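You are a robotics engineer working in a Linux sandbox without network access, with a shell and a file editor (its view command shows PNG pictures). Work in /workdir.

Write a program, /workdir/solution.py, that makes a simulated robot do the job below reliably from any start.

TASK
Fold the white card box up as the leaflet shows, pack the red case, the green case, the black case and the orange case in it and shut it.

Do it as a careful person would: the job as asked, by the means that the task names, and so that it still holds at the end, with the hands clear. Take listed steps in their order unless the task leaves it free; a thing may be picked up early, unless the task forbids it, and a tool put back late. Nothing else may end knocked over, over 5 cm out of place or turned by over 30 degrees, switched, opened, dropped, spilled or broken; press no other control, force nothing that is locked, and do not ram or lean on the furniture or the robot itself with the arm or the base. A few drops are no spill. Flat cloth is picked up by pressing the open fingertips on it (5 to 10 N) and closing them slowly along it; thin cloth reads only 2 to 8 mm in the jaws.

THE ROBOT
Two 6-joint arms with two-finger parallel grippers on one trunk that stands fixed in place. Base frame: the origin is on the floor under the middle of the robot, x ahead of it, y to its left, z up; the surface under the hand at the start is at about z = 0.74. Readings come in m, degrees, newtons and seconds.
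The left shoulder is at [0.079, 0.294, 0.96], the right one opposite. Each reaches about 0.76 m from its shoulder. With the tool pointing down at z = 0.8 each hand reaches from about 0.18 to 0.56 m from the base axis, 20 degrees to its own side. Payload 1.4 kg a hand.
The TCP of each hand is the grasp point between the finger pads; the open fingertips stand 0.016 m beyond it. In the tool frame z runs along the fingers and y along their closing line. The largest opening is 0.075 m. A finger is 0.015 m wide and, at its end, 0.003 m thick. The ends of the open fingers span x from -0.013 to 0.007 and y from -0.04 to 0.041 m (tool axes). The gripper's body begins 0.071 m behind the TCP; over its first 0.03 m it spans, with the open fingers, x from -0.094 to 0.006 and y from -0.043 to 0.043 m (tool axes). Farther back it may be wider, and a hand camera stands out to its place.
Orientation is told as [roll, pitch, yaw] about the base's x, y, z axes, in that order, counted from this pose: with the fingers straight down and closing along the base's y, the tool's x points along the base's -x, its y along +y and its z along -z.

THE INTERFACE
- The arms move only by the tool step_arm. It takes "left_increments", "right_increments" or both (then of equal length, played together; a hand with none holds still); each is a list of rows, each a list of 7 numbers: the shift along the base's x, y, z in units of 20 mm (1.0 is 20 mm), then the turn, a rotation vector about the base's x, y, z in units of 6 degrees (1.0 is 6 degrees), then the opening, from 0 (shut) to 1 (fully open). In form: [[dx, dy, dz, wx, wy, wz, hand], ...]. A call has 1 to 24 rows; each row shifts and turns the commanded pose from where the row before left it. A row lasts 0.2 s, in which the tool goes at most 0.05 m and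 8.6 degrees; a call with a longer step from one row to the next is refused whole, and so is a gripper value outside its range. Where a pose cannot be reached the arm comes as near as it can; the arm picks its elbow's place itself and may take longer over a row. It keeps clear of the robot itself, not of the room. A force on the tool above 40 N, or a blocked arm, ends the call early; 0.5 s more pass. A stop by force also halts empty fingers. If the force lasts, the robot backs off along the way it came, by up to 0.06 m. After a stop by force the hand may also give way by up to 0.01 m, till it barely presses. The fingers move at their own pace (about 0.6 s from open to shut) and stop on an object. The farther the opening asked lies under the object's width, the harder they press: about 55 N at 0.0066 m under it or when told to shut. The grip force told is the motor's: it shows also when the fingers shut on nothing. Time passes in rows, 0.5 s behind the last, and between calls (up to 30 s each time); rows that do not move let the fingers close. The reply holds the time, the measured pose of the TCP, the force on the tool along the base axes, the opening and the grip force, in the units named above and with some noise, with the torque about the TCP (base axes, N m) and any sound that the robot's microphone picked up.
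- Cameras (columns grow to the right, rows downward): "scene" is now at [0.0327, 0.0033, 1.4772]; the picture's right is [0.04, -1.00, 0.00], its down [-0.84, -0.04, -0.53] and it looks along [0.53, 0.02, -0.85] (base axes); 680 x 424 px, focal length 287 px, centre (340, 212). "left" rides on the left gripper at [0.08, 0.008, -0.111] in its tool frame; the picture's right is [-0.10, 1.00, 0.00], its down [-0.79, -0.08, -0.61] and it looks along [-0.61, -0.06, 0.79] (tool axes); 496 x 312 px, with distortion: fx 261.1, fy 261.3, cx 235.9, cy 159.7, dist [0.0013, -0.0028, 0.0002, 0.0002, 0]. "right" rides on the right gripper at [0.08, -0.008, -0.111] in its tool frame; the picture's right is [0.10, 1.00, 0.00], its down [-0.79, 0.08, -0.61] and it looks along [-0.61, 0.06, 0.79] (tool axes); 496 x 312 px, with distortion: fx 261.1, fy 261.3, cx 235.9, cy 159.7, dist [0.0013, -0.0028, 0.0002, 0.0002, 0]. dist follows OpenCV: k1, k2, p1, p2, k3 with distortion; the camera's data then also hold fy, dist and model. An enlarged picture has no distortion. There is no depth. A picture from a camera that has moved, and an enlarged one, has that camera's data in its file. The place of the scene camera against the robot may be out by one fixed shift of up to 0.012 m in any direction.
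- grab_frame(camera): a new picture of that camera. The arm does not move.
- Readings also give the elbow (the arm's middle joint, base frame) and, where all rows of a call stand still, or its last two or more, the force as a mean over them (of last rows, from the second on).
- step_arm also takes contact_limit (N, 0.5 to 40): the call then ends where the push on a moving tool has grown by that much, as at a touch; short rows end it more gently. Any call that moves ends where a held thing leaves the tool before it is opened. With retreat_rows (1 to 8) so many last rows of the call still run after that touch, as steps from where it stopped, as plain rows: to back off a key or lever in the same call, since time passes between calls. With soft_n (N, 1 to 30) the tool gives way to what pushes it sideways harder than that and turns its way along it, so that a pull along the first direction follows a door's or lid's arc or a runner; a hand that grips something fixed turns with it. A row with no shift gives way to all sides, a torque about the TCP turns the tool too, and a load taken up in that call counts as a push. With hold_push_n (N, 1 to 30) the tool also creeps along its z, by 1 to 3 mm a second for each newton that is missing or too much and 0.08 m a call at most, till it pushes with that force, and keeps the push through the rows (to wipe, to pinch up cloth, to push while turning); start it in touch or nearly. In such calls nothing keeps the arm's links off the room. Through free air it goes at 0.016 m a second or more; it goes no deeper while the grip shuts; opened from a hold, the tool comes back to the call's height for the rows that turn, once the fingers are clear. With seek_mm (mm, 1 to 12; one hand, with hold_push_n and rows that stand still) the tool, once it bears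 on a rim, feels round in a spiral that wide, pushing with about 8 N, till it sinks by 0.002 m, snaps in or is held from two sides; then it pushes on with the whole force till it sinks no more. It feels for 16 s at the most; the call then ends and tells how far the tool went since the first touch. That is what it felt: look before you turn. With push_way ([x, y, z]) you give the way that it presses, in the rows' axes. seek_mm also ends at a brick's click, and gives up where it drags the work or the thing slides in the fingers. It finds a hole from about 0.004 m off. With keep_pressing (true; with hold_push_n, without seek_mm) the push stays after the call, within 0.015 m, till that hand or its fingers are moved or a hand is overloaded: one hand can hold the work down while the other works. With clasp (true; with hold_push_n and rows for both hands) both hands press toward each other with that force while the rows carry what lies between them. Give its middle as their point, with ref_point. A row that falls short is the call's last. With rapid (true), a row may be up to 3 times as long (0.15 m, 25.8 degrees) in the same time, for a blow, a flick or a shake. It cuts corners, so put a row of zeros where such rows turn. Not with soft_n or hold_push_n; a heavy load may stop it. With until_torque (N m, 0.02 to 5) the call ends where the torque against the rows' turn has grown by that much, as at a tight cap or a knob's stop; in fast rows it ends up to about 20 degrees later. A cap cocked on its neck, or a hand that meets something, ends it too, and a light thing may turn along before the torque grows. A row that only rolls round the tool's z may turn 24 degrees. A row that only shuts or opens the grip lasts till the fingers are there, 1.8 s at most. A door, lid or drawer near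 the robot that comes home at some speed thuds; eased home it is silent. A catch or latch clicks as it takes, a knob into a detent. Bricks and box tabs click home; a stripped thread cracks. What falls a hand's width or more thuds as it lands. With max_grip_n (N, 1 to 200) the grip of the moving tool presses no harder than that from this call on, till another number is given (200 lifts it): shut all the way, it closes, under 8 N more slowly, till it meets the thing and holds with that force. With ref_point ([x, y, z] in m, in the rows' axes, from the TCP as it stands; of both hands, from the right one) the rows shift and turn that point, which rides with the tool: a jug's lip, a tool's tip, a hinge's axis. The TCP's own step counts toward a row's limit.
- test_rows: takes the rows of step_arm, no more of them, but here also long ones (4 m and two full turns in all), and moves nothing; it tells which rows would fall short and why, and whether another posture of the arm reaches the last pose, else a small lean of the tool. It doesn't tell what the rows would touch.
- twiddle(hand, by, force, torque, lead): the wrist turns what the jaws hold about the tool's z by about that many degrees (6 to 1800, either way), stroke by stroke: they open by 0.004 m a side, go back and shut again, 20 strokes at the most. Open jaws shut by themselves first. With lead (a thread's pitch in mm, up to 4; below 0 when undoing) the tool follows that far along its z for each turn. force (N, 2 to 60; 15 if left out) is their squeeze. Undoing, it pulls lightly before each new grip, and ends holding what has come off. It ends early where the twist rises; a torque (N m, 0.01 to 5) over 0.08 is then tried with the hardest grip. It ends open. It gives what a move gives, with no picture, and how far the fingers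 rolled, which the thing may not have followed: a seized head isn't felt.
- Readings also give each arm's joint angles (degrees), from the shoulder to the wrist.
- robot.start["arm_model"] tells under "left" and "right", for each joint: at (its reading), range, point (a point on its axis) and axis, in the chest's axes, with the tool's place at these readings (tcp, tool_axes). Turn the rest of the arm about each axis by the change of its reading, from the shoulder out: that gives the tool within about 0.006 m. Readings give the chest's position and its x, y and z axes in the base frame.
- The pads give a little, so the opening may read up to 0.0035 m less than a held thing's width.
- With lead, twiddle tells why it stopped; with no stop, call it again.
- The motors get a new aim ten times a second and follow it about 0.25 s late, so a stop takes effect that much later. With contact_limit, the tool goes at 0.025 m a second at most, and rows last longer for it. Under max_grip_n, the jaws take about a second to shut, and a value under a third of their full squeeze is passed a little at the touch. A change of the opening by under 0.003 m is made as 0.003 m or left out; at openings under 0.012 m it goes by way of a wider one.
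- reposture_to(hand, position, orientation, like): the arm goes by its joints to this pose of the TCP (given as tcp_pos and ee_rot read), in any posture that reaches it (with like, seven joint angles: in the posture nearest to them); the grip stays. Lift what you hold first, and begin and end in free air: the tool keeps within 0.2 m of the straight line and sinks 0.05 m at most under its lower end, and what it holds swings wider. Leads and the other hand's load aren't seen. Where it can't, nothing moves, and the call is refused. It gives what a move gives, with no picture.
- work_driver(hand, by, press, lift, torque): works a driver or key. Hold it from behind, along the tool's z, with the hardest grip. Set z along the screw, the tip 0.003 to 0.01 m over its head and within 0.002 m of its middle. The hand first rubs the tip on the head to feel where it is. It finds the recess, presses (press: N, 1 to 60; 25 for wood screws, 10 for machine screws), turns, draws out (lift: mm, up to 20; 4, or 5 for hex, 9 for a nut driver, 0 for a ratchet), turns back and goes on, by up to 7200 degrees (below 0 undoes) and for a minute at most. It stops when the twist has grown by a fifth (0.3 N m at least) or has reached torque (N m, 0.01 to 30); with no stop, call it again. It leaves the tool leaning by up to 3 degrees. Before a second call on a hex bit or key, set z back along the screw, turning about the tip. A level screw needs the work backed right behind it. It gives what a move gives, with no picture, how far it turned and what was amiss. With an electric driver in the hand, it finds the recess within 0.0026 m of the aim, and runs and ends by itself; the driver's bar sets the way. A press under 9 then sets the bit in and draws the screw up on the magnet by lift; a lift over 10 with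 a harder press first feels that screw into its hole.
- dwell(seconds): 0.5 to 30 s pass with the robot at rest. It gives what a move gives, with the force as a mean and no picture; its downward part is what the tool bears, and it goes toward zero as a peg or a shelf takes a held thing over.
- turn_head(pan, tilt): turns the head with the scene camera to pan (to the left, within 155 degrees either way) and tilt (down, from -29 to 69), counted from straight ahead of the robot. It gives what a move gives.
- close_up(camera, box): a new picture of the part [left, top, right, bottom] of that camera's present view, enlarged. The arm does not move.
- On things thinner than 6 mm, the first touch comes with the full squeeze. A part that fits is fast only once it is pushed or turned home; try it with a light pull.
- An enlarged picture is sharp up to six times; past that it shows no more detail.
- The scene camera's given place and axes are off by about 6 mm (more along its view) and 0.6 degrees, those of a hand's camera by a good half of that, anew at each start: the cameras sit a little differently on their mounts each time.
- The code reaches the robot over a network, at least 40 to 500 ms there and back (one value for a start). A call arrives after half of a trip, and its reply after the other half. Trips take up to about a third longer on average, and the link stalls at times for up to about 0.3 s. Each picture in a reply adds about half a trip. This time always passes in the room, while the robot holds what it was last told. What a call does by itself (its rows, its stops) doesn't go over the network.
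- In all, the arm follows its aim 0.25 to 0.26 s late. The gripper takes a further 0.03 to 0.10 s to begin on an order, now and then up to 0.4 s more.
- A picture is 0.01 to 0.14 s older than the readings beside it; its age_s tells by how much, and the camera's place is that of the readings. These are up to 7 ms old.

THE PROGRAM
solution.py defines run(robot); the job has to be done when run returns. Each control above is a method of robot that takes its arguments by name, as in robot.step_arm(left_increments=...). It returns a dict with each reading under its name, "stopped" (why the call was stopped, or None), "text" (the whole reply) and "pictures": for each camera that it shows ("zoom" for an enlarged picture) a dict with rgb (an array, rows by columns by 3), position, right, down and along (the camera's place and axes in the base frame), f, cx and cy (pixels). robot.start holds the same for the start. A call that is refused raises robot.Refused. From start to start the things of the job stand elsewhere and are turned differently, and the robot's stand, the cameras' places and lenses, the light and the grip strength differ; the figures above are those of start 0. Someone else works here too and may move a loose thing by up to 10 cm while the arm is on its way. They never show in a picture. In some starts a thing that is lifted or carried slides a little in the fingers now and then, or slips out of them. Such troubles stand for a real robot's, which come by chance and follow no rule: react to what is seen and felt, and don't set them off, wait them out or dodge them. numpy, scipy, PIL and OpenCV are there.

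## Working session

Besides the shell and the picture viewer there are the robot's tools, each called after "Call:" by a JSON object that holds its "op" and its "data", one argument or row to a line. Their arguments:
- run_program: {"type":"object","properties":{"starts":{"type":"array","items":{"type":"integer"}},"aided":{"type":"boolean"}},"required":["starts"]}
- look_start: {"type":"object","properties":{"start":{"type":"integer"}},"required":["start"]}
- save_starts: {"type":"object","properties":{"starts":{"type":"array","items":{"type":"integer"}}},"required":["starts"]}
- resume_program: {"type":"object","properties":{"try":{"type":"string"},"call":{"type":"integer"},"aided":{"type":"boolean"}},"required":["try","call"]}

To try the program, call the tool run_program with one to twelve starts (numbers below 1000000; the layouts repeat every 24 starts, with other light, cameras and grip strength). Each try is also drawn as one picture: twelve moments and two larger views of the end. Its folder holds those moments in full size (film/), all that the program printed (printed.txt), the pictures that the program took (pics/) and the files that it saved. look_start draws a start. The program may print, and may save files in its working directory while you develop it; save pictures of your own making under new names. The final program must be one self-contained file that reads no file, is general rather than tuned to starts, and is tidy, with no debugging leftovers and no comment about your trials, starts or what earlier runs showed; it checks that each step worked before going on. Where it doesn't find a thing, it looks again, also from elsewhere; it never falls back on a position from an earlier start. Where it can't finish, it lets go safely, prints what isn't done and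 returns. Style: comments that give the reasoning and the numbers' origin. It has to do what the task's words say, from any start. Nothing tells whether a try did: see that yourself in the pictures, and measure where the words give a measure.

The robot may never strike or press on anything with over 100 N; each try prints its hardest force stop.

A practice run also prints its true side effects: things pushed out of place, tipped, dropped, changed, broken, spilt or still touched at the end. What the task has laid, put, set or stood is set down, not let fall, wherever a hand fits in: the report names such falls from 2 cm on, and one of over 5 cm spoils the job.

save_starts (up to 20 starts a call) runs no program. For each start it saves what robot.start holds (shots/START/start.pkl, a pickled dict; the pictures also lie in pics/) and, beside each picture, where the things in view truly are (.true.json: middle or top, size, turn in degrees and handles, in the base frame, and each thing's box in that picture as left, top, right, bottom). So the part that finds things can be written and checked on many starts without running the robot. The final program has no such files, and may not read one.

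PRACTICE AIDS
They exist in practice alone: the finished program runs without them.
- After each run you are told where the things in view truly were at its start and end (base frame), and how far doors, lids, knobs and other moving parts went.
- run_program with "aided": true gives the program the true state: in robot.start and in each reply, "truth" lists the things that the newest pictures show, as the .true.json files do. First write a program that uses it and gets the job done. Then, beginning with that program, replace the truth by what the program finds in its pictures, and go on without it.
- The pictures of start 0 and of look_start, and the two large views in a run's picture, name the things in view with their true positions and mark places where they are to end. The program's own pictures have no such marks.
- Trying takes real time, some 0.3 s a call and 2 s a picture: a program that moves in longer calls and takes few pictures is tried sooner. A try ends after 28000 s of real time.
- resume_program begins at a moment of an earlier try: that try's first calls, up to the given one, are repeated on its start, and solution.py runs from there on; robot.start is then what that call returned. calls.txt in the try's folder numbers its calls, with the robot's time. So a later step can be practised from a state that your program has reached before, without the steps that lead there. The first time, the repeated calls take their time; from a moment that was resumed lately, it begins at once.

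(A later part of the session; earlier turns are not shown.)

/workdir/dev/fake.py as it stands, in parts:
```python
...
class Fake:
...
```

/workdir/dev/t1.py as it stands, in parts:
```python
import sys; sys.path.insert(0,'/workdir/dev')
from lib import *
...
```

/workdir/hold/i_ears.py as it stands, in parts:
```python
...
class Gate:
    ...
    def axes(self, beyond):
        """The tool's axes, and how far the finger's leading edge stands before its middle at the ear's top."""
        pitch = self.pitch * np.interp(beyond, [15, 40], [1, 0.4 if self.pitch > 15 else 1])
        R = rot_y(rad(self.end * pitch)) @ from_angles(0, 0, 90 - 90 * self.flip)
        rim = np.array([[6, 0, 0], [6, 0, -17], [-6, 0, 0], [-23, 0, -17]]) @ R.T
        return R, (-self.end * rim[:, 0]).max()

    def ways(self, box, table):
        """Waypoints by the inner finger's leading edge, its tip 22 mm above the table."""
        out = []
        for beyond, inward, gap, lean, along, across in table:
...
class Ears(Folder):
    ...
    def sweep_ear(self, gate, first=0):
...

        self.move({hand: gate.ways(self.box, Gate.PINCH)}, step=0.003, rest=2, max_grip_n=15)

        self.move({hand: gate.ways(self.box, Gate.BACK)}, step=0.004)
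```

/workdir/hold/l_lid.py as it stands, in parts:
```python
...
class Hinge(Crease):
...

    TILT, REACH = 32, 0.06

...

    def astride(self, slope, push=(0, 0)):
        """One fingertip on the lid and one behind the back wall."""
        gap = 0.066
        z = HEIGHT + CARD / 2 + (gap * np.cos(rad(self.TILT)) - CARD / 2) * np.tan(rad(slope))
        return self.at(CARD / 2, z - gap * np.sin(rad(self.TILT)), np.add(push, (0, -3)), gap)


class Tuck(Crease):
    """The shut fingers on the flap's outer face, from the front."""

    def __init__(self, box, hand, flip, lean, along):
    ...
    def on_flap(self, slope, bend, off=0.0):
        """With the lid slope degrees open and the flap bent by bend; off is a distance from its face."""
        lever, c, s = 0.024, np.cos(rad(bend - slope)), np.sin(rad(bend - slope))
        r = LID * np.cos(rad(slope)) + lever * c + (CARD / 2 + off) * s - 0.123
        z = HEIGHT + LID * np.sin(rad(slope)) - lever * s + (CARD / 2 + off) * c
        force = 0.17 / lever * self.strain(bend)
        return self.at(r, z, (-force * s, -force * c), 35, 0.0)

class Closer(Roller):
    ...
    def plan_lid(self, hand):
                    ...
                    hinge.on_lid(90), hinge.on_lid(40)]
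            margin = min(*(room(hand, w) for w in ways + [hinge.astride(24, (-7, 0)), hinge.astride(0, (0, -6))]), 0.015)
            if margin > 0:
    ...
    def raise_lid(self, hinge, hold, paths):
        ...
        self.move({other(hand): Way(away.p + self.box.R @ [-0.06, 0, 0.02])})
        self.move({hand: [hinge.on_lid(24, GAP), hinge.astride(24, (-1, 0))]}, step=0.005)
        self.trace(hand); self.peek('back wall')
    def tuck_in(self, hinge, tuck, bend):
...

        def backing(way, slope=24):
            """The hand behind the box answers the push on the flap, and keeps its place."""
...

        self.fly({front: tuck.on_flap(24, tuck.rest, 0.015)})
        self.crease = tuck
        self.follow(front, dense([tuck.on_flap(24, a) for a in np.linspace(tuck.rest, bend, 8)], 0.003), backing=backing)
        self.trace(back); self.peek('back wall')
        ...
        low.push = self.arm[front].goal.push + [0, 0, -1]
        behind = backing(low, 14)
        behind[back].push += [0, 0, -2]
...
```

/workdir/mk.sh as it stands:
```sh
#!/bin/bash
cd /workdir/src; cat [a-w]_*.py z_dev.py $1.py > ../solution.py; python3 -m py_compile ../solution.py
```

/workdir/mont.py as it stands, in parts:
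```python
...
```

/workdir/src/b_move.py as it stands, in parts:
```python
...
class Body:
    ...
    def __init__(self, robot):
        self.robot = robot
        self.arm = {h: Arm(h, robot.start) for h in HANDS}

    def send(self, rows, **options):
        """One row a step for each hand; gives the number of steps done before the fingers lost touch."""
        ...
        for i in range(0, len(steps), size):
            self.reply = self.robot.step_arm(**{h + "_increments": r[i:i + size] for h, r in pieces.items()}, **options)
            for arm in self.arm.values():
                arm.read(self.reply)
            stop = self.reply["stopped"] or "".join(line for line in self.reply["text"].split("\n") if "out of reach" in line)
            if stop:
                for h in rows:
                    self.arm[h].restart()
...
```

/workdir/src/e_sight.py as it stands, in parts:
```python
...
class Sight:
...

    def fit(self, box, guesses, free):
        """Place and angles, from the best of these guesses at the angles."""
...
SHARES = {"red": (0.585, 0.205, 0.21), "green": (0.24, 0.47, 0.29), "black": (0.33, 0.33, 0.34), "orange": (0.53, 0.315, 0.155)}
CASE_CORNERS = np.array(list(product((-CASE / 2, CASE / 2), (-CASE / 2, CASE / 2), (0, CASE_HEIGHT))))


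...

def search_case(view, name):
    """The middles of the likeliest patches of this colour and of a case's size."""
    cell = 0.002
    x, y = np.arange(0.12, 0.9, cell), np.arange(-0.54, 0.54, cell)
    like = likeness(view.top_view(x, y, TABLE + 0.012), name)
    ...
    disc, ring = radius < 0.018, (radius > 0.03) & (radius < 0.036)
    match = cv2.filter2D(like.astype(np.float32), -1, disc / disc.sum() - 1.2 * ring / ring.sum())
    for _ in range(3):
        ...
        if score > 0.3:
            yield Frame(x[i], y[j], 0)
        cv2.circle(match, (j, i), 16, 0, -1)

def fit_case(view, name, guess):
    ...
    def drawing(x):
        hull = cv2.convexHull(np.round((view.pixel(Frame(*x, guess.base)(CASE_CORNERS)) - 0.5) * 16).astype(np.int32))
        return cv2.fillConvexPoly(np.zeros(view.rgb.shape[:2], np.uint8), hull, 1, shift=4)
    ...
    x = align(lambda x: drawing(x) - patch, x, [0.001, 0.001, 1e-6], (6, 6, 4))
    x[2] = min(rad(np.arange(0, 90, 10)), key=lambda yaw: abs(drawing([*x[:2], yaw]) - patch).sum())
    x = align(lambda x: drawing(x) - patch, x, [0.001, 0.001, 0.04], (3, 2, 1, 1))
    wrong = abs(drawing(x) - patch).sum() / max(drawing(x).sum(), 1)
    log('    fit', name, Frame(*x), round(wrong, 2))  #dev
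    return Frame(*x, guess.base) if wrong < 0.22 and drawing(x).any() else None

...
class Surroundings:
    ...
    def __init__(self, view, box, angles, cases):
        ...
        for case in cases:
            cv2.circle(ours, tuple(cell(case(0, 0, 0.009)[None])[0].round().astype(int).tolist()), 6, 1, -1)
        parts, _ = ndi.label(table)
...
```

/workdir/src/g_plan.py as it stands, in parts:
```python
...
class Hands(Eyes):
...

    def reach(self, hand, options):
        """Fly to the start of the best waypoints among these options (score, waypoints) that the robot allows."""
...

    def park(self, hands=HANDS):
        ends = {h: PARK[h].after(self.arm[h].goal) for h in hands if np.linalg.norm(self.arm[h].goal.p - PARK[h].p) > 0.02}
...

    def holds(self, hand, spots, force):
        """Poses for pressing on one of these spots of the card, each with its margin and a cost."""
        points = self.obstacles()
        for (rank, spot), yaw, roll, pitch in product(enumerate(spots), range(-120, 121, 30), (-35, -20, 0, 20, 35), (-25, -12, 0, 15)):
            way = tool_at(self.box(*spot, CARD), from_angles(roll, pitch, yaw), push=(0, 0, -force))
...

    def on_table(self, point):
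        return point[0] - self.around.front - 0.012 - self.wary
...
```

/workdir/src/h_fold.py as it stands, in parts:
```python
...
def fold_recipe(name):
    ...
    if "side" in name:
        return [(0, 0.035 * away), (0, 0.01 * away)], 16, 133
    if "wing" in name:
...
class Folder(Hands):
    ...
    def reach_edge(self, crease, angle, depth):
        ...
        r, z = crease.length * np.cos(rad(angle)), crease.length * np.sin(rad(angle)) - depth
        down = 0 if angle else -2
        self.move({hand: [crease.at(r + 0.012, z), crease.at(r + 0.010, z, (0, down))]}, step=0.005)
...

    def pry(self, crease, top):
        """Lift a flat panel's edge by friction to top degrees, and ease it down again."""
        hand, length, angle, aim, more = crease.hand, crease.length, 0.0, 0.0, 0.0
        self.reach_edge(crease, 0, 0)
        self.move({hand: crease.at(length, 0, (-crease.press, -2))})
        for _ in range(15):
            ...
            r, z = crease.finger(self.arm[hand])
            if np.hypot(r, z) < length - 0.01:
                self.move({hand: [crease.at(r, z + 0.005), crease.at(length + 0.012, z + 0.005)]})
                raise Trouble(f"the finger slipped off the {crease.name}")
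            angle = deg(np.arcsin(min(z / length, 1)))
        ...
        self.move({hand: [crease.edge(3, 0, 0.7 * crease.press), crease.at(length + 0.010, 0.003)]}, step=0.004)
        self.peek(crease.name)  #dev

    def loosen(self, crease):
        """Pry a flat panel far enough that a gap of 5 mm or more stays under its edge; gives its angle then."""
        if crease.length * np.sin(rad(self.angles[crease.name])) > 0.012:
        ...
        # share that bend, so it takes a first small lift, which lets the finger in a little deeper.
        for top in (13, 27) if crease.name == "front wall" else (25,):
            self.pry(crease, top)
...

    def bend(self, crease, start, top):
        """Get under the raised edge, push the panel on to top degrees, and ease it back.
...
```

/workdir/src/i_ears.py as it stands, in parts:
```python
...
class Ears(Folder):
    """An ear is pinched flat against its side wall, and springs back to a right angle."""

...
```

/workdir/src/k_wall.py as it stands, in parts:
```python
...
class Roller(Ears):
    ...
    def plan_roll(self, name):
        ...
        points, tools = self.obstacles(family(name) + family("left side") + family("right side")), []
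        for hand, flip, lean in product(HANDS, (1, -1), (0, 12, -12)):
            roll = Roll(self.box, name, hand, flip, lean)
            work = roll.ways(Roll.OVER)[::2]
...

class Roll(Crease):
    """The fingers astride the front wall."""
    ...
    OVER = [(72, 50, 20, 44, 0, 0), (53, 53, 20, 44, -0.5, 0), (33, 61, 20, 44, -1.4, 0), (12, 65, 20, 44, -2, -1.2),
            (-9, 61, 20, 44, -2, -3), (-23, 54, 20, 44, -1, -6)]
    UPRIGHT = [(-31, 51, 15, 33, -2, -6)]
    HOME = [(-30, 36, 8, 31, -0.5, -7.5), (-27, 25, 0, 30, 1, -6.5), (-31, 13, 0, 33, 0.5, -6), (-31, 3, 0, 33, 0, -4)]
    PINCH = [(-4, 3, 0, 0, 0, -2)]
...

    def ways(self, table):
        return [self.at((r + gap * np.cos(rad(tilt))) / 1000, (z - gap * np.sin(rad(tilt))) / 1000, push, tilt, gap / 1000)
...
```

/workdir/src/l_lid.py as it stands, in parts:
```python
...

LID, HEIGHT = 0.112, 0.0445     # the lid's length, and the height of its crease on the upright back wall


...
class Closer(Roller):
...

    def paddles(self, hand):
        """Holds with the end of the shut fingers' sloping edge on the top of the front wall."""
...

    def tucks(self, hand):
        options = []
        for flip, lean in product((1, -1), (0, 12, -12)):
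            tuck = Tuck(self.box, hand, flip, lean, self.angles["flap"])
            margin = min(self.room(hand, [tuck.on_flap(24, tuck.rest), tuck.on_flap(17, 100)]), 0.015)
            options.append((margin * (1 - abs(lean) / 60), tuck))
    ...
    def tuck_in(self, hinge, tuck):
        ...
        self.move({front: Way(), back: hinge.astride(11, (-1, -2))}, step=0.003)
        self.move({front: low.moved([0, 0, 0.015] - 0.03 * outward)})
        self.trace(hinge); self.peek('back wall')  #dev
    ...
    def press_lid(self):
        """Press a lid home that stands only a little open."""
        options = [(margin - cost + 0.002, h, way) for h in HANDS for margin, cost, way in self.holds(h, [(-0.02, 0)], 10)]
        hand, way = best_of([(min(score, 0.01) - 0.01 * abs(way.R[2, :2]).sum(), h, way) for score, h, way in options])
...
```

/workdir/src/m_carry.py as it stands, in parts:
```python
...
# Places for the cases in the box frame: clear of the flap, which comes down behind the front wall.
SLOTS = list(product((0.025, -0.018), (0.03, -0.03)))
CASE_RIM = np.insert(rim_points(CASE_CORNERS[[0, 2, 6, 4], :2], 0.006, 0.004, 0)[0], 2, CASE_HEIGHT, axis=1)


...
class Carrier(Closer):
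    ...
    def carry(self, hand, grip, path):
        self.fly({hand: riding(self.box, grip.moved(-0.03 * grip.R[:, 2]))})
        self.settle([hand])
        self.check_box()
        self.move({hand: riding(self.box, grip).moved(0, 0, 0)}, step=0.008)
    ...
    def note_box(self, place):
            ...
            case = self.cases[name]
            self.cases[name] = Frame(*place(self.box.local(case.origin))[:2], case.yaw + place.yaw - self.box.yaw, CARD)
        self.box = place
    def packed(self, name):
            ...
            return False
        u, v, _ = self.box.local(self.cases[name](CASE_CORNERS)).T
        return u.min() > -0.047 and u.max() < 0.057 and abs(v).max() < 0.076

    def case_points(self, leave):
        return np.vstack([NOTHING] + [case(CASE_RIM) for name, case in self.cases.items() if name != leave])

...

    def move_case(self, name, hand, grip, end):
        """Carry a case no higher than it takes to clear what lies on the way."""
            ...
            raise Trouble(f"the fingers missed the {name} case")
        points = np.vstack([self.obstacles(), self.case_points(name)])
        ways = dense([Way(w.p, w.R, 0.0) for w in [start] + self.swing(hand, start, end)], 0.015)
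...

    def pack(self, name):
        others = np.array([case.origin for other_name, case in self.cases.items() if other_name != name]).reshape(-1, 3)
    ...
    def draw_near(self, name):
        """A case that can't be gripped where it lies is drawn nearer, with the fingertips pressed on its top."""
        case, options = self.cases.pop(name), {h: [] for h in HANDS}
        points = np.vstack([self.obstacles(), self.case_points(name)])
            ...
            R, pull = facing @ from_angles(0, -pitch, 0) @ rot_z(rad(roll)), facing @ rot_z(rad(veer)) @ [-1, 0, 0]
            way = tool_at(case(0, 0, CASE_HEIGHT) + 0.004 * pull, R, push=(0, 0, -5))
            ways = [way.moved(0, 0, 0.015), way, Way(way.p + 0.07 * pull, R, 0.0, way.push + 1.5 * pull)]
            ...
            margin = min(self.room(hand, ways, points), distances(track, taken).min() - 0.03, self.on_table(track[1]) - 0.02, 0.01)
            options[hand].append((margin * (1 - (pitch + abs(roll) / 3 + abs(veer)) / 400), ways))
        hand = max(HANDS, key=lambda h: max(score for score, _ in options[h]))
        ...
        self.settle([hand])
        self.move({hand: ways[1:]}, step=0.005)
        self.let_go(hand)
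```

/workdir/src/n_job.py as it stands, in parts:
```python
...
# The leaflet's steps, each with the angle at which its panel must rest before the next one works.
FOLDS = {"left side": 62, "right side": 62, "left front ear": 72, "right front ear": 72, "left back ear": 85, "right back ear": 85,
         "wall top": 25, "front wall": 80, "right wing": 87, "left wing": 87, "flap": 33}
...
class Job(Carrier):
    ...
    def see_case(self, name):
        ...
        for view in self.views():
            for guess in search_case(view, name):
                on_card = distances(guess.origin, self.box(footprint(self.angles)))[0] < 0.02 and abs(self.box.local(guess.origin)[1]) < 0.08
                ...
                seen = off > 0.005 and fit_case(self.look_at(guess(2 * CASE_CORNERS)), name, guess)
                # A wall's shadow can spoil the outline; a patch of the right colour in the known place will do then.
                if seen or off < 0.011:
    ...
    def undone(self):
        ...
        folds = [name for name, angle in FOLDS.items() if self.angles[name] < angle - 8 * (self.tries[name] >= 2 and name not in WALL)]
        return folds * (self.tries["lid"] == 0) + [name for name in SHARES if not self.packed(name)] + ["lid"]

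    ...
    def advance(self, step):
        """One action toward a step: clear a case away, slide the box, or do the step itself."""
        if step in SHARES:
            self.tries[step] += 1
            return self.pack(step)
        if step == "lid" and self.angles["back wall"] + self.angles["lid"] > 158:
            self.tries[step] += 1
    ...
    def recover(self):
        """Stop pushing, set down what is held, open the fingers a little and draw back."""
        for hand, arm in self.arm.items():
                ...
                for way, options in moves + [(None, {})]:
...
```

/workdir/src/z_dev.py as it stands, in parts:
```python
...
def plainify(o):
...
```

```bash
cd /workdir && ls runs/093_start2/s*.png | tail -16 | head -3; python3 mont.py 3 440 runs/093_start2/film/04_1141s.png runs/093_start2/s27.png runs/093_start2/s28.png; sed -n '778,800p' runs/093_start2/calls.txt | paste -sd';'; grep -c . runs/093_start2/printed.txt; sed -n '/^P26/,$p' runs/093_start2/log.txt | head -8 | cut -c1-150; sed -n '/^P25/,/^P26/p' runs/093_start2/log.txt | grep red
```

```text
runs/093_start2/s27.png
runs/093_start2/s28.png
runs/093_start2/s29.png
778 1204.9 s close_up;779 1205.2 s test_rows;780 1209.1 s step_arm;781 1213.0 s step_arm;782 1213.1 s grab_frame;783 1214.3 s step_arm;784 1215.1 s step_arm;785 1215.8 s step_arm;786 1216.6 s step_arm;787 1217.8 s step_arm;788 1221.2 s step_arm;789 1226.5 s step_arm;790 1227.3 s step_arm;791 1230.1 s step_arm;792 1231.5 s step_arm;793 1232.4 s step_arm;794 1232.5 s test_rows;795 1236.1 s step_arm;796 1239.5 s step_arm;797 1239.5 s grab_frame;798 1239.6 s close_up;799 1240.4 s close_up;800 1240.6 s close_up
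16
P26 call 778 t 1204 cpu 55: ['green'] 5
    fit green (0.6194, 0.1003, -3.1) 0.09
   seen green (0.6185, 0.1024, 6.1) (0.6194, 0.1003, -3.1)
 s28 (0.4410, 0.0502, 90.5) [ 1.  -0.8 -0.5] [0. 0.] fw=90 wt=90 iw=90 flap=43/46 ls=90 lfe=90 lbe=90 lw=93 rs=90 rfe=90 rbe=87 rw=93
    red 0.87 0.474 0.072
    green 0.75 0.234 0.238
    fit green (0.2374, 0.2327, 7.2) 1.23
    green 0.55 0.236 -0.064
    red 0.92 0.474 0.072
```

View /workdir/pics/m.png

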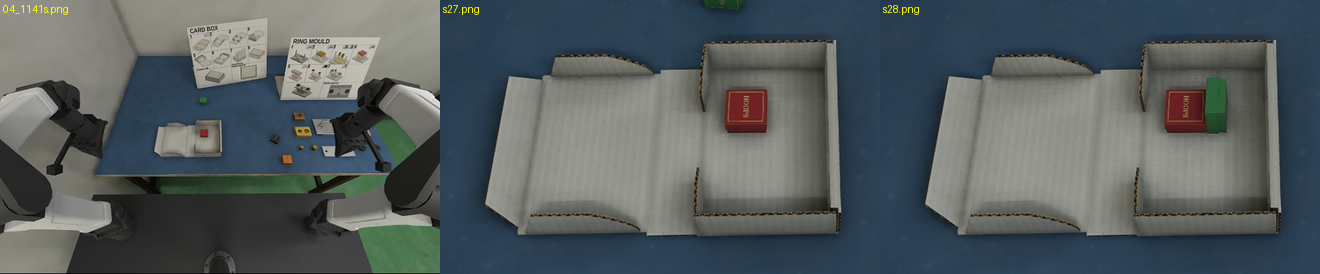

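```bash
cd /workdir && cat > dev/t_slot.py <<'EOF'
import sys, pickle, glob
sys.path.insert(0, '/workdir')
import solution as S
from solution import *
for run in sys.argv[1:]:
    last = {}
    for f in sorted(glob.glob(f'/workdir/runs/{run}/s*.pkl')):
        t = pickle.load(open(f, 'rb'))['truth']
        if not any(o['name'] == 'white card box' for o in t): continue
        b = true_box(t)[0]
        out = []
        for o in t:
            if o['name'].endswith(' case'):
                p = b.local(np.array(o['centre'])) * 1000
                if abs(p[0]) < 60 and abs(p[1]) < 85 and np.linalg.norm(p - last.get(o['name'], 999)) > 2.5:
                    last[o['name']] = p; out.append(f"{o['name'][:3]} {p.round()[:2]} {deg(wrap(rad(o['yaw']) - b.yaw, np.pi/2)):.0f}")
        if out: S._print(f[-7:-4], *out, end='; ')
    S._print()
EOF
python3 dev/t_slot.py 093_start1 093_start2 093_start3 093_start4; cat src/f_eyes.py | sed -n 1,60p; ls runs/093_start3/pics | grep -E "left|right" | grep png | tail -4
```

```text
s20 red [24. 30.] -1; s21 gre [ 28. -29.] 0; s22 bla [-16.  32.] 0; s23 ora [-20. -28.] 0; s25 red [26. 29.] 0 gre [ 31. -29.] 0; s27 ora [-17. -28.] -0; s30 red [29. 30.] -0 gre [ 17. -31.] -8 bla [-12.  33.] -0 ora [-22. -28.] -8; 
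s22 red [ 20. -32.] -1; s28 gre [ -8. -32.] 5; 
s20 red [24. 27.] 0; s21 gre [ 26. -31.] -1; s22 bla [-20.  30.] 0; s23 ora [-12. -33.] -1; s24 gre [ 29. -31.] -0 ora [-11. -33.] -0; s25 gre [ 16. -33.] -7 ora [-23. -31.] -7; s26 red [28. 26.] -0; s28 ora [-26. -32.] -9; s29 gre [ 13. -34.] -10; 
s19 red [27. 30.] 0; s20 gre [ 27. -29.] 0; s21 bla [-19. -28.] 0; s22 ora [-19.  32.] 0; 


# ---------------------------------------------------------------- cameras and their calibration

APEX = np.array([[0.006, 0.0385, -0.0005], [0.006, -0.0385, -0.0005]])   # open fingertips in a hand picture


class Eyes(Body):
    """The body with its cameras."""

    def __init__(self, robot):
        super().__init__(robot)
        self.mount = {}
        for h in HANDS:
            view, (p, R) = View(robot.start["pictures"][h]), self.arm[h].told
            self.mount[h] = ((view.place - p) @ R, R.T @ view.axes)
        self.scene_error = np.zeros(6)
        self.overview = None

    def look(self, camera, box=None):
        """A new picture, or an enlarged part of one, with its camera where it truly is."""
        if box is None:
            view = View(self.robot.grab_frame(camera=camera)["pictures"][camera])
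        else:
            view = View(self.robot.close_up(camera=camera, box=[int(b) for b in box])["pictures"]["zoom"])
        if camera == "scene":
            view.place, view.axes = view.place + self.scene_error[:3], turn(self.scene_error[3:]) @ view.axes
            if box is None:
                self.overview = view
        else:
            p, R = self.arm[camera].pose()
            view.place, view.axes = p + R @ self.mount[camera][0], R @ self.mount[camera][1]
        return view

    def look_at(self, points, border=6):
        """An enlarged scene picture that holds these points."""
        uv = self.overview.pixel(np.atleast_2d(points))
        size = np.array(self.overview.rgb.shape[1::-1])
        middle, half = (uv.min(0) + uv.max(0)) / 2, (uv.max(0) - uv.min(0)) / 2 + border
        half = size * np.clip((half / size).max(), 1 / 12, 0.5)
        middle = np.clip(middle, half, size - half)
        return self.look("scene", np.r_[middle - half, middle + half])

    def see_fingertips(self, hand, view, blank):
        """The directions to both open fingertips in a hand's camera, if they stand before white card."""
        expected = (APEX - self.mount[hand][0]) @ self.mount[hand][1]
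        behind = blank.local(view.ground(view.place + expected @ view.axes.T, TABLE))
        if min(cv2.pointPolygonTest(OUTLINE.astype(np.float32), tuple(p[:2]), True) for p in behind) < 0.015:
            return None
        view = self.look(hand, (140, 100, 340, 225))
        expected = expected[:, :2] / expected[:, 2:]
        found = [finger_apex(view, uv) for uv in expected * view.f + view.centre]
        if any(uv is None for uv in found):
            return None
        found = (np.array(found) - view.centre) / view.f
        return found if abs(np.diff(found - expected, axis=0)).max() < 0.03 else None

    def solve_calibration(self, shots, tips, scene, fitted, blank):
        """Joint offsets, arm feet and camera mounts that fit the views of the blank; gives its true place.

656_left.png
676_left.png
692_right.png
712_left.png
```

```bash
cd /workdir && cp -r src src_ctx10 && cat > /tmp/ed.py <<'EOF'
def sub(f, a, b, n=1):
    p = '/workdir/src/' + f; s = open(p).read()
    assert s.count(a) == n, (f, a[:60], s.count(a))
    open(p, 'w').write(s.replace(a, b))
def between(f, a, b, new):
    p = '/workdir/src/' + f; s = open(p).read()
    i = s.index(a); k = s.index(b, i) if b else len(s)
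    open(p, 'w').write(s[:i] + new + s[k:])
EOF
cp /tmp/ed.py dev/ed.py; grep -n "class Frame" -A32 src/c_see.py src/a_kin.py | cut -d- -f3- | head -40; grep -n "class Trouble" -A7 src/*.py | cut -d- -f3-
```

```text
src/c_see.py:40:class Frame:
    """A place and turn on the table, or base above it."""

    def __init__(self, x, y, yaw, base=0.0):
        self.x, self.y, self.yaw, self.base = x, y, wrap(yaw), base
        self.origin, self.R = np.array([x, y, TABLE + base]), rot_z(yaw)

    def __call__(self, *point):
        return self.origin + np.asarray(point[0] if len(point) == 1 else point, float) @ self.R.T

    def local(self, point):
        return (np.asarray(point) - self.origin) @ self.R

    def toward(self, other, shift, spin):
        """So many shares of the way and of the turn to another frame."""
        return Frame(self.x + shift * (other.x - self.x), self.y + shift * (other.y - self.y), self.yaw + spin * wrap(other.yaw - self.yaw))

    def distance(self, other):
        """Shift and turn in one measure: how far points 0.12 m from the origin go at most."""
        return np.hypot(other.x - self.x, other.y - self.y) + 0.12 * abs(wrap(other.yaw - self.yaw))

    def __repr__(self):  #dev
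        return f"({self.x:.4f}, {self.y:.4f}, {deg(self.yaw):.1f})"  #dev


# ---------------------------------------------------------------- pictures

class View:
    """A picture and the camera that took it."""

    def __init__(self, picture):
        self.rgb = picture["rgb"]
        self.smooth = cv2.GaussianBlur(self.rgb.astype(np.float32), (0, 0), 0.7)
src/a_kin.py:20:class Trouble(Exception):
    """A step that could not be done."""


class Moved(Trouble):
    """A thing is no longer where it was seen."""
```

```bash
cd /workdir && cat > /tmp/e1.py <<'EOF'
import sys; sys.path.insert(0, '/workdir/dev')
from ed import *
# ---- sight
between('e_sight.py', '    def fit(self, box, guesses, free):', '\n\n# ------', '''    def match(self, box, guesses, free):
        for blurs in ((5, 5, 3), (3, 2, 2)):
            angles = max(guesses, key=lambda guess: self.score(box, guess))
            box, angles = self.refine(box, angles, free if blurs[0] < 5 else [], blurs)
        return self.refine(box, angles, free, (2, 1, 1, 1))

    def fit(self, box, guesses, free):
        """Place and angles, from the likeliest guess at the angles; if that leaves a doubt, from each in turn."""
        best = self.match(box, guesses, free)
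        for guess in guesses[1:]:
            if not 0.25 < sum(self.misfit(*best)) < 20:
                break
            best = max(best, self.match(box, [guess], free), key=lambda fit: self.score(*fit))
        return best
''')
sub('e_sight.py', '''CASE_CORNERS = np.array(list(product((-CASE / 2, CASE / 2), (-CASE / 2, CASE / 2), (0, CASE_HEIGHT))))
''', '''CUBE = np.array([(x, y, z) for z in (1, 0) for x, y in ((-.5, -.5), (-.5, .5), (.5, .5), (.5, -.5))])


class Case(Frame):
    """A case that lies flat, or stands on a narrow face."""

    def __init__(self, x, y, yaw, base=0.0, standing=False):
        super().__init__(x, y, yaw, base)
        self.standing, self.period = standing, np.pi if standing else np.pi / 2
        self.corners = self(CUBE * ((CASE_HEIGHT, CASE, CASE) if standing else (CASE, CASE, CASE_HEIGHT)))

    def rim(self):
        """Points round its top."""
        return np.insert(rim_points(self.corners[:4, :2], 0.006, 0.004, 0)[0], 2, self.corners[0, 2], axis=1)
''')
sub('e_sight.py', '''def search_case(view, name):
    """The middles of the likeliest patches of this colour and of a case's size."""
    cell = 0.002
    x, y = np.arange(0.12, 0.9, cell)''', '''def search_case(view, name, front):
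    """The middles of the likeliest patches of this colour and of a case's size, beyond the table's front edge."""
    cell = 0.002
    x, y = np.arange(front - 0.005, 0.9, cell)''')
sub('e_sight.py', "disc / disc.sum() - 1.2 * ring / ring.sum())", "disc / disc.sum() - 1.2 * ring / ring.sum(), borderType=cv2.BORDER_CONSTANT)")
sub('e_sight.py', "            yield Frame(x[i], y[j], 0)\n", "            yield np.array([x[i], y[j], TABLE])\n")
sub('e_sight.py', "view.pixel(Frame(*x, guess.base)(CASE_CORNERS))", "view.pixel(Case(*x, guess.base, guess.standing).corners)")
sub('e_sight.py', "x[2] = min(rad(np.arange(0, 90, 10)), key", "x[2] = min(np.arange(0, guess.period, rad(10)), key")
sub('e_sight.py', "    return Frame(*x, guess.base) if wrong < 0.22 and drawing(x).any() else None",
    "    x[2] = guess.yaw + wrap(x[2] - guess.yaw, guess.period)\n    return Case(*x, guess.base, guess.standing) if wrong < 0.22 and drawing(x).any() else None")
sub('e_sight.py', "log('    fit', name, Frame(*x), round(wrong, 2))", "log('    fit', name, 'standing' * guess.standing, Frame(*x), round(wrong, 2))")
sub('e_sight.py', "cv2.circle(ours, tuple(cell(case(0, 0, 0.009)[None])[0].round().astype(int).tolist()), 6, 1, -1)",
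    "cv2.circle(ours, tuple(cell(case.corners).mean(0).round().astype(int).tolist()), 6, 1, -1)")

# ---- motion: note clicks
sub('b_move.py', '''        self.arm = {h: Arm(h, robot.start) for h in HANDS}
''', '''        self.arm = {h: Arm(h, robot.start) for h in HANDS}
        self.clicked = False    # the front wall's tabs have been heard to go home
''')
between('b_move.py', "            self.reply = self.robot.step_arm", "            if stop:", '''            reply = self.robot.step_arm(**{h + "_increments": r[i:i + size] for h, r in pieces.items()}, **options)
            for arm in self.arm.values():
                arm.read(reply)
            self.clicked |= bool(re.search("heard.*click", reply["text"]))
            stop = reply["stopped"] or "".join(re.findall(".*out of reach.*", reply["text"]))
''')

# ---- reach
between('g_plan.py', "    def reach(self, hand, options):", "    def park(", '''    def reach(self, options):
        """Fly to the start of the best of these options (score, hand, waypoints) that the robot allows."""
        for score, hand, ways in sorted(options, key=lambda option: -option[0])[:12]:
            paths = self.flight({hand: ways[0]}, {hand: ways}, 2) if score > 0 else None
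            if paths:
                self.travel(paths)
                return hand, ways
        raise Trouble("there is no room for the hands")

''')

# ---- pry
sub('h_fold.py', "return [(0, 0.035 * away), (0, 0.01 * away)], 16, 133", "return [(0, 0.035 * away), (0, 0.01 * away)], 22, 133")
between('h_fold.py', "        down = 0 if angle else -2", "    def pry(", '''        down = 0 if angle else -4
        self.move({hand: [crease.at(r + 0.012, z), crease.at(r + 0.010, z, (0, down))]}, step=0.005)
        if down:
            crease.table += crease.finger(self.arm[hand])[1]
        self.move({hand: crease.at(r, z, (-1 + 0.5 * down, down))}, step=0.004)

''')
sub('h_fold.py', "crease.at(length, 0, (-crease.press, -2))})", "crease.at(length, 0, (-crease.press, -4))})")
sub('h_fold.py', '''"""Lift a flat panel's edge by friction to top degrees, and ease it down again."""''', '''"""Lift a flat panel's edge by friction to top degrees, and ease it down again; gives the angle reached."""''')
sub('h_fold.py', '''            if np.hypot(r, z) < length - 0.01:
                self.move({hand: [crease.at(r, z + 0.005), crease.at(length + 0.012, z + 0.005)]})
''', '''            if r < length - 0.025:
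''')
sub('h_fold.py', '''        self.peek(crease.name)  #dev

    def loosen''', '''        self.peek(crease.name)  #dev
        return angle

    def loosen''')
between('h_fold.py', "        for top in (13, 27) if", "    def bend(", '''        if crease.name == "front wall":
            self.pry(crease, 13)
            self.pry(crease, 27)
            return 4.5
        return max(0.6 * (self.pry(crease, 25) - 13), 7)

''')

# ---- ears
between('i_ears.py', '''        """The tool's axes, and how far''', "    def ways(", '''        """The tool's axes, and how far the finger's leading edge stands before its middle at the ear's top."""
        pitch = self.pitch * np.interp(beyond, [15, 40], [1, 0.4 if self.pitch > 15 else 1])
        R = rot_y(rad(self.end * pitch)) @ from_angles(0, 0, 90 - 90 * self.flip)
        corners, edges = np.array([[6, 0, 0], [-6, 0, 0]]) @ R.T, np.array([[0, 0, -1], [-1, 0, -1]]) @ R.T
        top = np.interp(beyond, [20, 40], [17, 10])     # mm above the fingertip: the ear's end is chamfered
        rim = np.vstack([corners, corners + edges * ((top - corners[:, 2:]) / edges[:, 2:])])
        return R, (-self.end * rim[:, 0]).max()

''')
between('i_ears.py', "        self.move({hand: gate.ways(self.box, Gate.PINCH)}", "        self.move({hand: gate.ways(self.box, Gate.BACK)}", '''        if "back" in gate.name:
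            self.move({hand: gate.ways(self.box, Gate.PINCH)}, step=0.003, rest=2, max_grip_n=15)
''')
sub('i_ears.py', '''    """An ear is pinched flat against its side wall, and springs back to a right angle."""''',
'''    """A back ear is pinched flat against its side wall, and springs back to a right angle.

    A front ear is bent less, so that it will press against the front wall and stay out of the inner wall's way.
    """''')

# ---- roll
between('k_wall.py', "        for hand, flip, lean in product(HANDS, (1, -1), (0, 12, -12)):\n            roll", "class Roll(", '''        for hand, flip, (lean, along) in product(HANDS, (1, -1), ((0, 0), (0, 0.02), (0, -0.02), (12, 0), (-12, 0))):
            roll = Roll(self.box, name, hand, flip, lean, along)
            work = roll.ways(Roll.OVER)[::2]
            margin = min(self.room(hand, work + roll.ways(Roll.HOME)[-1:], points), 0.012)
            for options in self.helps(roll) if margin > 0 else ():
                margin = min(margin, max((option[0] for option in options), default=0))
            if margin > 0:
                tools.append((margin * (1 - abs(lean) / 60 - 2 * abs(along)), roll, work))
        return self.team_up(tools, lambda hand: self.holds(hand, spots, force))

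    def roll(self, plan):
        """The outer finger stands the wall up, then the inner one rolls its upper part down over the ears."""
        roll, hand, helper = plan.tool, plan.tool.hand, other(plan.tool.hand)
        *sides, top = self.helps(roll)
        self.take_hold(plan)
        self.move({hand: roll.ways(Roll.OVER)}, step=0.005)
        self.trace(roll); self.peek('front wall')  #dev
        self.angles.update(Roll.HALF_WAY)
        self.let_go(helper)
        for _ in range(3):
            for options in sides:
                away, pressing = self.reach(options)[1]
                self.move({helper: pressing}, step=0.005, rest=1)
                self.move({helper: away}, step=0.006)
            self.trace(roll); self.peek('front wall')  #dev
            self.park([helper])
            self.move({hand: roll.ways(Roll.UPRIGHT)}, step=0.003, max_grip_n=200)
            self.trace(roll); self.peek('front wall')  #dev
            self.move({hand: roll.ways(Roll.HOME)}, step=0.004)
            self.trace(roll); self.peek('front wall')  #dev
            if roll.finger(self.arm[hand])[1] < 0.015:
                break
            # An ear has been dragged under the inner wall; easing off lets the next presses free it.
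            self.move({hand: roll.ways(Roll.EASED)}, step=0.005)
        else:
            raise Trouble("the inner wall doesn't go down")
        self.clicked = False
        self.move({hand: roll.ways(Roll.PINCH)}, rest=4, step=0.005)
        self.trace(roll); self.peek('front wall')  #dev
        self.angles.update(LOCKED)
        # The wall is 9 mm thick: the grip eases to about 10 N so that the inner wall can sink.
        self.move({hand: Way(gap=0.0075, push=(0, 0, -2))}, rest=2)
        self.press_tabs(top)
        self.move({hand: Way(gap=0.03)}, rest=3)
        self.let_go(helper)
        self.move({hand: Way(gap=GAP)}, rest=1)

    def press_tabs(self, options):
        """Press on the wall's top, harder and harder, till the tabs click: that takes up to about 25 N."""
        hand, (_, way) = self.reach(options)
        self.settle([hand])
        self.move({hand: way.moved(0, 0, 0)}, step=0.005)
        for force in (10, 16, 21, 25, 28, 31):
            self.move({hand: Way(push=force * unit(way.push))}, rest=2)
            log('   press', force, (self.box.local(self.arm[hand].pose()[0]) * 1000).round(), self.clicked); self.peek('front wall')  #dev
            if self.clicked:
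                break
        return hand

    def seat_tabs(self):
        """A wall that stays up but hasn't clicked is pressed once more, from the front."""
        self.let_go(self.press_tabs(self.presses(self.paddles)))

    def helps(self, roll):
        """Options (score, hand, waypoints) for the other hand's three presses: on each side, then on the wall's top."""
        for name in SIDES:
            yield list(self.side_presses(other(roll.hand), name, self.balls(roll.hand, *roll.ways(Roll.OVER[-1:] + Roll.EASED))))
        yield list(self.top_presses(other(roll.hand), self.balls(roll.hand, *roll.ways(Roll.PINCH))))

    def side_presses(self, hand, name, there):
        """A side wall is pushed upright for a moment, so that its ear slips under the wall's top."""
        points = self.obstacles([name], Roll.HALF_WAY)
        for flip, lean, along in product((1, -1), range(-30, 31, 10), (0, 0.015, 0.03)):
            crease = Crease(self.box, name, hand, flip, lean, -np.sign(PANELS[name][1][1]) * along)
            ways = [crease.at(0.026, 0.028, (0, 0), 5, 0.04), crease.at(0.001, 0.028, (-2.2, 0), 0, 0.03)]
            margin = min(self.room(hand, ways, points), 0.008)
            if margin > 0:
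                yield 0.012 + min(margin, apart(self.balls(hand, *ways), there)) - 0.05 * along - 2e-5 * abs(lean), hand, ways

    def top_presses(self, hand, there):
        """Shut fingers lean over the floor, with their sloping edge across the wall's top, as level as it may be."""
        for v, yaw, pitch, roll in product((-0.07, -0.055, -0.04, 0.04, 0.055, 0.07), range(-30, 31, 15), (20, 28, 36), range(-20, 21, 10)):
            R = self.box.R @ from_angles(roll, pitch, yaw)
            way = Way(self.box(-0.055, v, 0.048) - R @ [-0.014, 0, -0.008], R, 0.0, (0, 0, -20))
            margin = min(self.room(hand, [way.moved(0, 0, 0)]), 0.01)
            if margin > 0:
                margin += min(apart(self.balls(hand, way.moved(0, 0, 0)), there), 0.015)
                yield margin - 1e-4 * abs(roll) - 3e-4 * (36 - pitch) - 0.05 * abs(v), hand, [way.moved(0, 0, 0.012), way]

    def paddles(self, hand):
        """Holds with the end of the shut fingers' sloping edge on the top of the front wall."""
        for v, yaw, pitch, roll in product((-0.05, -0.025, 0, 0.025, 0.05), range(150, 211, 15), (28, 36), (-15, 0, 15)):
            R = self.box.R @ from_angles(roll, pitch, yaw)
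            way = Way(self.box(-0.051, v, 0.046) - R @ [-0.006, 0, 0], R, 0.0, self.box.R @ [3.5, 0, -24])
            yield min(self.room(hand, [way]) - 0.002, self.on_table(way.p)), 1e-4 * (abs(roll) + 0.3 * abs(yaw - 180)) + 0.2 * abs(v), way


''')
sub('k_wall.py', "    HOME = [", "    EASED = [(-27, 55, 20, 42, -2, -5)]\n    HOME = [")
sub('k_wall.py', "(-23, 54, 20, 44, -1, -6)]", "(-24, 54, 20, 43, -1.5, -6)]")
sub('g_plan.py', "    def on_table(self, point):", '''    def presses(self, holds):
        """Either hand's holds as options (score, hand, waypoints) for a press on its own."""
        return [(min(margin, 0.01) / (1 + 100 * cost), hand, [way.moved(0, 0, 0.012), way]) for hand in HANDS for margin, cost, way in holds(hand)]

    def on_table(self, point):''')

# ---- lid
between('l_lid.py', "    def paddles(self, hand):", "    def tucks(", "")
between('l_lid.py', '''        gap = 0.066
''', "\n\nclass Tuck", '''        gap, tilt = 0.066, max(self.TILT, slope + 10)
        z = HEIGHT + CARD / 2 + (gap * np.cos(rad(tilt)) - CARD / 2) * np.tan(rad(slope))
        return Crease.at(self, CARD / 2, z - gap * np.sin(rad(tilt)), np.add(push, (0, -3)), tilt, gap)
''')
sub('l_lid.py', "LID, HEIGHT = 0.112, 0.0445     # the lid's length, and the height of its crease on the upright back wall\n",
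 "LID, HEIGHT = 0.112, 0.0445     # the lid's length, and the height of its crease on the upright back wall\n"
 "AJAR = 29                       # degrees: below 19, the flap's edge can't swing over the front wall\n")
sub('l_lid.py', '''        """With the lid slope degrees open and the flap bent by bend; off is a distance from its face."""''',
'''        """With the lid slope degrees open and the flap bent by bend; off is a distance from its face.

        The push points along the lid as nearly as friction allows, so that it doesn't drive the lid down.
        """''')
sub('l_lid.py', '''        force = 0.17 / lever * self.strain(bend)
        return self.at(r, z, (-force * s, -force * c), 35, 0.0)''', '''        force, drag = 0.17 / lever * self.strain(bend), np.tan(rad(np.clip(90 - bend, 0, 20)))
        return self.at(r, z, -force * np.array([s + drag * c, c - drag * s]), 35, 0.0)''')
sub('l_lid.py', '''Tuck(self.box, hand, flip, lean, self.angles["flap"])''', '''Tuck(self.box, hand, flip, lean, np.clip(self.angles["flap"], 35, 48))''')
sub('l_lid.py', "[tuck.on_flap(24, tuck.rest), tuck.on_flap(17, 100)]", "[tuck.on_flap(AJAR, tuck.rest), tuck.on_flap(17, 100)]")
sub('l_lid.py', "hinge.astride(24, (-7, 0))", "hinge.astride(AJAR + 2, (-7, 0))")
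sub('l_lid.py', "[hinge.on_lid(24, GAP), hinge.astride(24, (-1, 0))]", "[hinge.on_lid(AJAR + 4, GAP), hinge.astride(AJAR + 3, (-1, 0), GAP), hinge.astride(AJAR + 2, (-1, 0))]")
sub('l_lid.py', '''    def astride(self, slope, push=(0, 0)):
        """One fingertip on the lid and one behind the back wall."""
        gap, tilt = 0.066, max(self.TILT, slope + 10)
        z = HEIGHT + CARD / 2 + (gap * np.cos(rad(tilt)) - CARD / 2) * np.tan(rad(slope))
        return Crease.at(self, CARD / 2, z - gap * np.sin(rad(tilt)), np.add(push, (0, -3)), tilt, gap)
''', '''    def astride(self, slope, push=(0, 0), gap=SPAN):
        """One fingertip on the lid and one behind the back wall, which it touches unless the gap is wider."""
        tilt = max(self.TILT, slope + 10)
        c, s = np.cos(rad(tilt)), np.sin(rad(tilt))
        r = CARD / 2 - self.SPAN * c
        z = HEIGHT + CARD / 2 - r * np.tan(rad(slope))
        return Crease.at(self, r + gap * c, z - gap * s, np.add(push, (0, -3)), tilt, gap)
''')
sub('l_lid.py', "TILT, REACH = 32, 0.06", "TILT, REACH, SPAN = 32, 0.06, 0.066")
sub('l_lid.py', "def backing(way, slope=24):", "def backing(way, slope=AJAR + 2):")
sub('l_lid.py', "tuck.on_flap(24, tuck.rest, 0.015)", "tuck.on_flap(AJAR, tuck.rest, 0.02)")
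sub('l_lid.py', "tuck.on_flap(24, a)", "tuck.on_flap(AJAR, a)")
between('l_lid.py', "        behind = backing(low, 14)", "        self.move({front: low.moved(", '''        behind = backing(low, 14)[back]
        self.move({front: low, back: [behind, Way(push=behind.push + [0, 0, -4])]}, step=0.003)
        self.trace(tuck); self.trace(hinge); self.peek('back wall')  #dev
        self.move({front: Way(), back: hinge.astride(11, (-1, -3))}, step=0.003)
''')
between('l_lid.py', '''        options = [(margin - cost + 0.002, h, way)''', None, '''        hand, ways = self.reach([(score, hand, [way.moved(0, 0, 0.09), Way(way.p + [0, 0, HEIGHT - CARD / 2], way.R, 0.0, way.push)])
                                 for score, hand, (_, way) in self.presses(lambda h: self.holds(h, [(-0.02, 0)], 10, NOTHING))])
        self.check_box()
        self.move({hand: ways[1]}, step=0.004, rest=1)
        self.let_go(hand)
''')
sub('g_plan.py', '''    def holds(self, hand, spots, force):
        """Poses for pressing on one of these spots of the card, each with its margin and a cost."""
        points = self.obstacles()
''', '''    def holds(self, hand, spots, force, points=None):
        """Poses for pressing on one of these spots of the card, each with its margin and a cost."""
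        points = self.obstacles() if points is None else points
''')

# ---- cases
sub('m_carry.py', "SLOTS = list(product((0.025, -0.018), (0.03, -0.03)))\nCASE_RIM = np.insert(rim_points(CASE_CORNERS[[0, 2, 6, 4], :2], 0.006, 0.004, 0)[0], 2, CASE_HEIGHT, axis=1)\n",
    "SLOTS = list(product((0.029, -0.02), (0.03, -0.03)))\n")
sub('m_carry.py', "Frame(*place(self.box.local(case.origin))[:2], case.yaw + place.yaw - self.box.yaw, CARD)", "Case(*place(self.box.local(case.origin))[:2], case.yaw + place.yaw - self.box.yaw, CARD, case.standing)")
sub('m_carry.py', "self.box.local(self.cases[name](CASE_CORNERS)).T", "self.box.local(self.cases[name].corners).T")
sub('m_carry.py', "u.max() < 0.057", "u.max() < 0.061")
sub('m_carry.py', "[case(CASE_RIM) for", "[case.rim() for")
between('m_carry.py', "    def move_case(self, name, hand, grip, end):", "    def pack(", '''    def watch(self, hand, name, case, within):
        """A fresh sight of a case that a hand is closing in on."""
        seen = fit_case(self.look(hand), name, case) or fit_case(self.look_at(case.corners, 8), name, case)
        log('   seen', name, seen and ((seen.origin - case.origin)[:2] * 1000).round(1))  #dev
        if seen is None or abs(wrap(seen.yaw - case.yaw)) > 0.25 or np.linalg.norm(seen.origin - case.origin) > within:
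            raise Moved(f"the {name} case has been moved")
        return seen

    def pick(self, name, hand, grip):
        """Close in on a case by sight and grip it."""
        case = self.cases.pop(name)
        self.fly({hand: self.drawn_in(hand, riding(case, grip, 0.06))})
        case = self.watch(hand, name, case, 0.015)
        self.move({hand: riding(case, grip, 0.02)})
        self.settle([hand])
        case = self.watch(hand, name, case, 0.008)
        self.move({hand: riding(case, grip)}, step=0.008)
        self.watch(hand, name, case, 0.008)
        self.move({hand: Way(gap=0.0)}, rest=4, max_grip_n=20)
        if not (CASE_HEIGHT if case.standing else CASE) - 0.006 < self.arm[hand].gap < CASE + 0.004:
            raise Trouble(f"the fingers missed the {name} case")
        return case

    def move_case(self, name, hand, grip, end):
        """Carry a case no higher than it takes to clear what lies on the way."""
        arm, standing = self.arm[hand], self.pick(name, hand, grip).standing
        start, points = arm.goal, np.vstack([self.obstacles(), self.case_points(name)])
        ways = dense([Way(w.p, w.R, 0.0) for w in [start] + self.swing(hand, start, end)], 0.015)
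        for way in ways:
            near = points[np.linalg.norm(points[:, :2] - way.p[:2], axis=1) < 0.055]
            way.p[2] = near[:, 2].max(initial=TABLE + 0.005) + 0.018
        self.move({hand: [self.drawn_in(hand, way) for way in ways]}, step=0.018, carrying=True)
        self.settle([hand])

        # The case may sit off the fingers' middle, or have slid there: the hand makes up for that.
        (x, y, z), yaw = arm.pose()[0] - grip.p, np.arctan2(end.R[1, 1], end.R[0, 1]) + np.pi / 2 * (arm.gap > 0.03)
        seen = fit_case(self.look(hand), name, Case(x, y, yaw, z - TABLE, standing))
        along = np.cross(end.R[:, 1], [0, 0, 1])
        off = np.clip((seen.origin - [x, y, z]) @ along, -0.015, 0.015) if seen else 0
        log('   in hand', seen and round(off * 1000, 1), seen and round((seen.origin - [x, y, z]) @ end.R[:, 1] * 1000, 1), 'pitch', round(deg(np.arcsin(end.R[2, 0]))), 'miss', (arm.miss() * 1000).round())  #dev
        self.move({hand: [arm.goal.moved(-off * along), Way(end.p - off * along), Way(push=(0, 0, -2))]}, step=0.006, carrying=True)
        log('   down miss', (arm.miss() * 1000).round())  #dev
        self.move({hand: Way(gap=end.gap)}, rest=2)
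        self.move({hand: arm.goal.moved(0, 0, 0.04)})
        self.cases[name] = Case(*end.p[:2], yaw, end.p[2] - grip.p[2] - TABLE, standing)

''')
between('m_carry.py', "        case, options = self.cases.pop(name), {h: [] for h in HANDS}", "        points = np.vstack", "        case, options = self.cases.pop(name), []\n")
sub('m_carry.py', "tool_at(case(0, 0, CASE_HEIGHT) + 0.004 * pull", "tool_at(case.corners[:4].mean(0) + 0.004 * pull")
between('m_carry.py', "            options[hand].append((margin * (1 - (pitch", "        self.settle([hand])\n        self.move({hand: ways[1:]}", '''            options.append((margin * (1 - (pitch + abs(roll) / 3 + abs(veer)) / 400), hand, ways))
        hand, ways = self.reach(options)
''')
sub('m_carry.py', "        self.move({hand: ways[1:]}, step=0.005)\n", "        log('  draw', hand, ways[1].p, ways[1].R[:, 2], ways[1].R[:, 0], ways[2].p, self.arm[hand].miss() * 1000); self.move({hand: ways[1]}, step=0.005); log(self.arm[hand].miss() * 1000); snap(self, case.corners); snap(self, hand)  #dev\n        self.move({hand: ways[1:]}, step=0.005)\n")

# ---- job
between('n_job.py', "            for guess in search_case(view, name):", "                # A wall's shadow", '''            for point in search_case(view, name, self.around.front):
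                on_card = distances(point, self.box(footprint(self.angles)))[0] < 0.02 and abs(self.box.local(point)[1]) < 0.08
                flat, standing = (Case(*point[:2], 0, CARD * on_card, way) for way in (False, True))
                off = np.linalg.norm((point - known.origin)[:2]) if known else np.inf
                close = off > 0.005 and self.look_at(flat.corners, 12)
                seen = close and (fit_case(close, name, flat) or fit_case(close, name, standing))
''')
sub('n_job.py', '"left front ear": 72, "right front ear": 72', '"left front ear": 66, "right front ear": 66')
sub('n_job.py', '''        return folds * (self.tries["lid"] == 0) +''', '''        if "front wall" not in folds and not self.clicked and self.tries["tabs"] < 2:
            folds.insert(0, "tabs")
        return folds * (self.tries["lid"] == 0) +''')
between('n_job.py', '''        if step in SHARES:
            self.tries[step] += 1''', '''        if step == "lid" and''', '''        if step in SHARES or step == "tabs":
            self.tries[step] += 1
            return self.seat_tabs() if step == "tabs" else self.pack(step)
''')
between('n_job.py', '''        """Stop pushing, set down''', "                moves = [", '''        """Stop pushing, set down what is held, open the fingers unless they are empty, and draw back."""
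        for hand, arm in self.arm.items():
            if arm.goal.p[2] < TABLE + 0.17:
                holding = bool(arm.goal.gap == 0 and arm.gap > 0.014)
                here, opened = Way(*arm.pose(), arm.goal.gap), Way(gap=GAP * (arm.gap > 0.001))
''')
sub('z_dev.py', "j.__dict__.update(revive(d)); return j", """j.__dict__.update(revive(d)); j.__dict__.setdefault('clicked', j.angles['front wall'] == 90)
    j.cases = {k: c if isinstance(c, Case) else Case(c.x, c.y, c.yaw, c.base) for k, c in j.cases.items()}
    return j
def snap(j, what):
    j.q = getattr(j, 'q', 0) + 1
    Image.fromarray((j.look(what) if isinstance(what, str) else j.look_at(what, 20)).rgb).save(f'q{j.q:02d}.png')""")
sub('z_dev.py', "('Arm', 'Way', 'Frame', 'View', 'Surroundings')", "('Arm', 'Way', 'Frame', 'Case', 'View', 'Surroundings')")
EOF
python3 /tmp/e1.py && grep -n "self.reply\|CASE_CORNERS\|CASE_RIM" src/*.py dev/fake.py; cat > src/x1.py <<'EOF'
def run(robot):
    global PEEK, STOP
    PEEK = True
    STOP = lambda j, steps: not steps or j.tries[steps[0]] > 1
    j = restore(robot, '093_start3', 22)
    try: j.work()
    except Stop: pass
EOF
./mk.sh x1; python3 -m pyflakes solution.py 2>&1 | head
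```

```text
python3.13: No module named pyflakes
```

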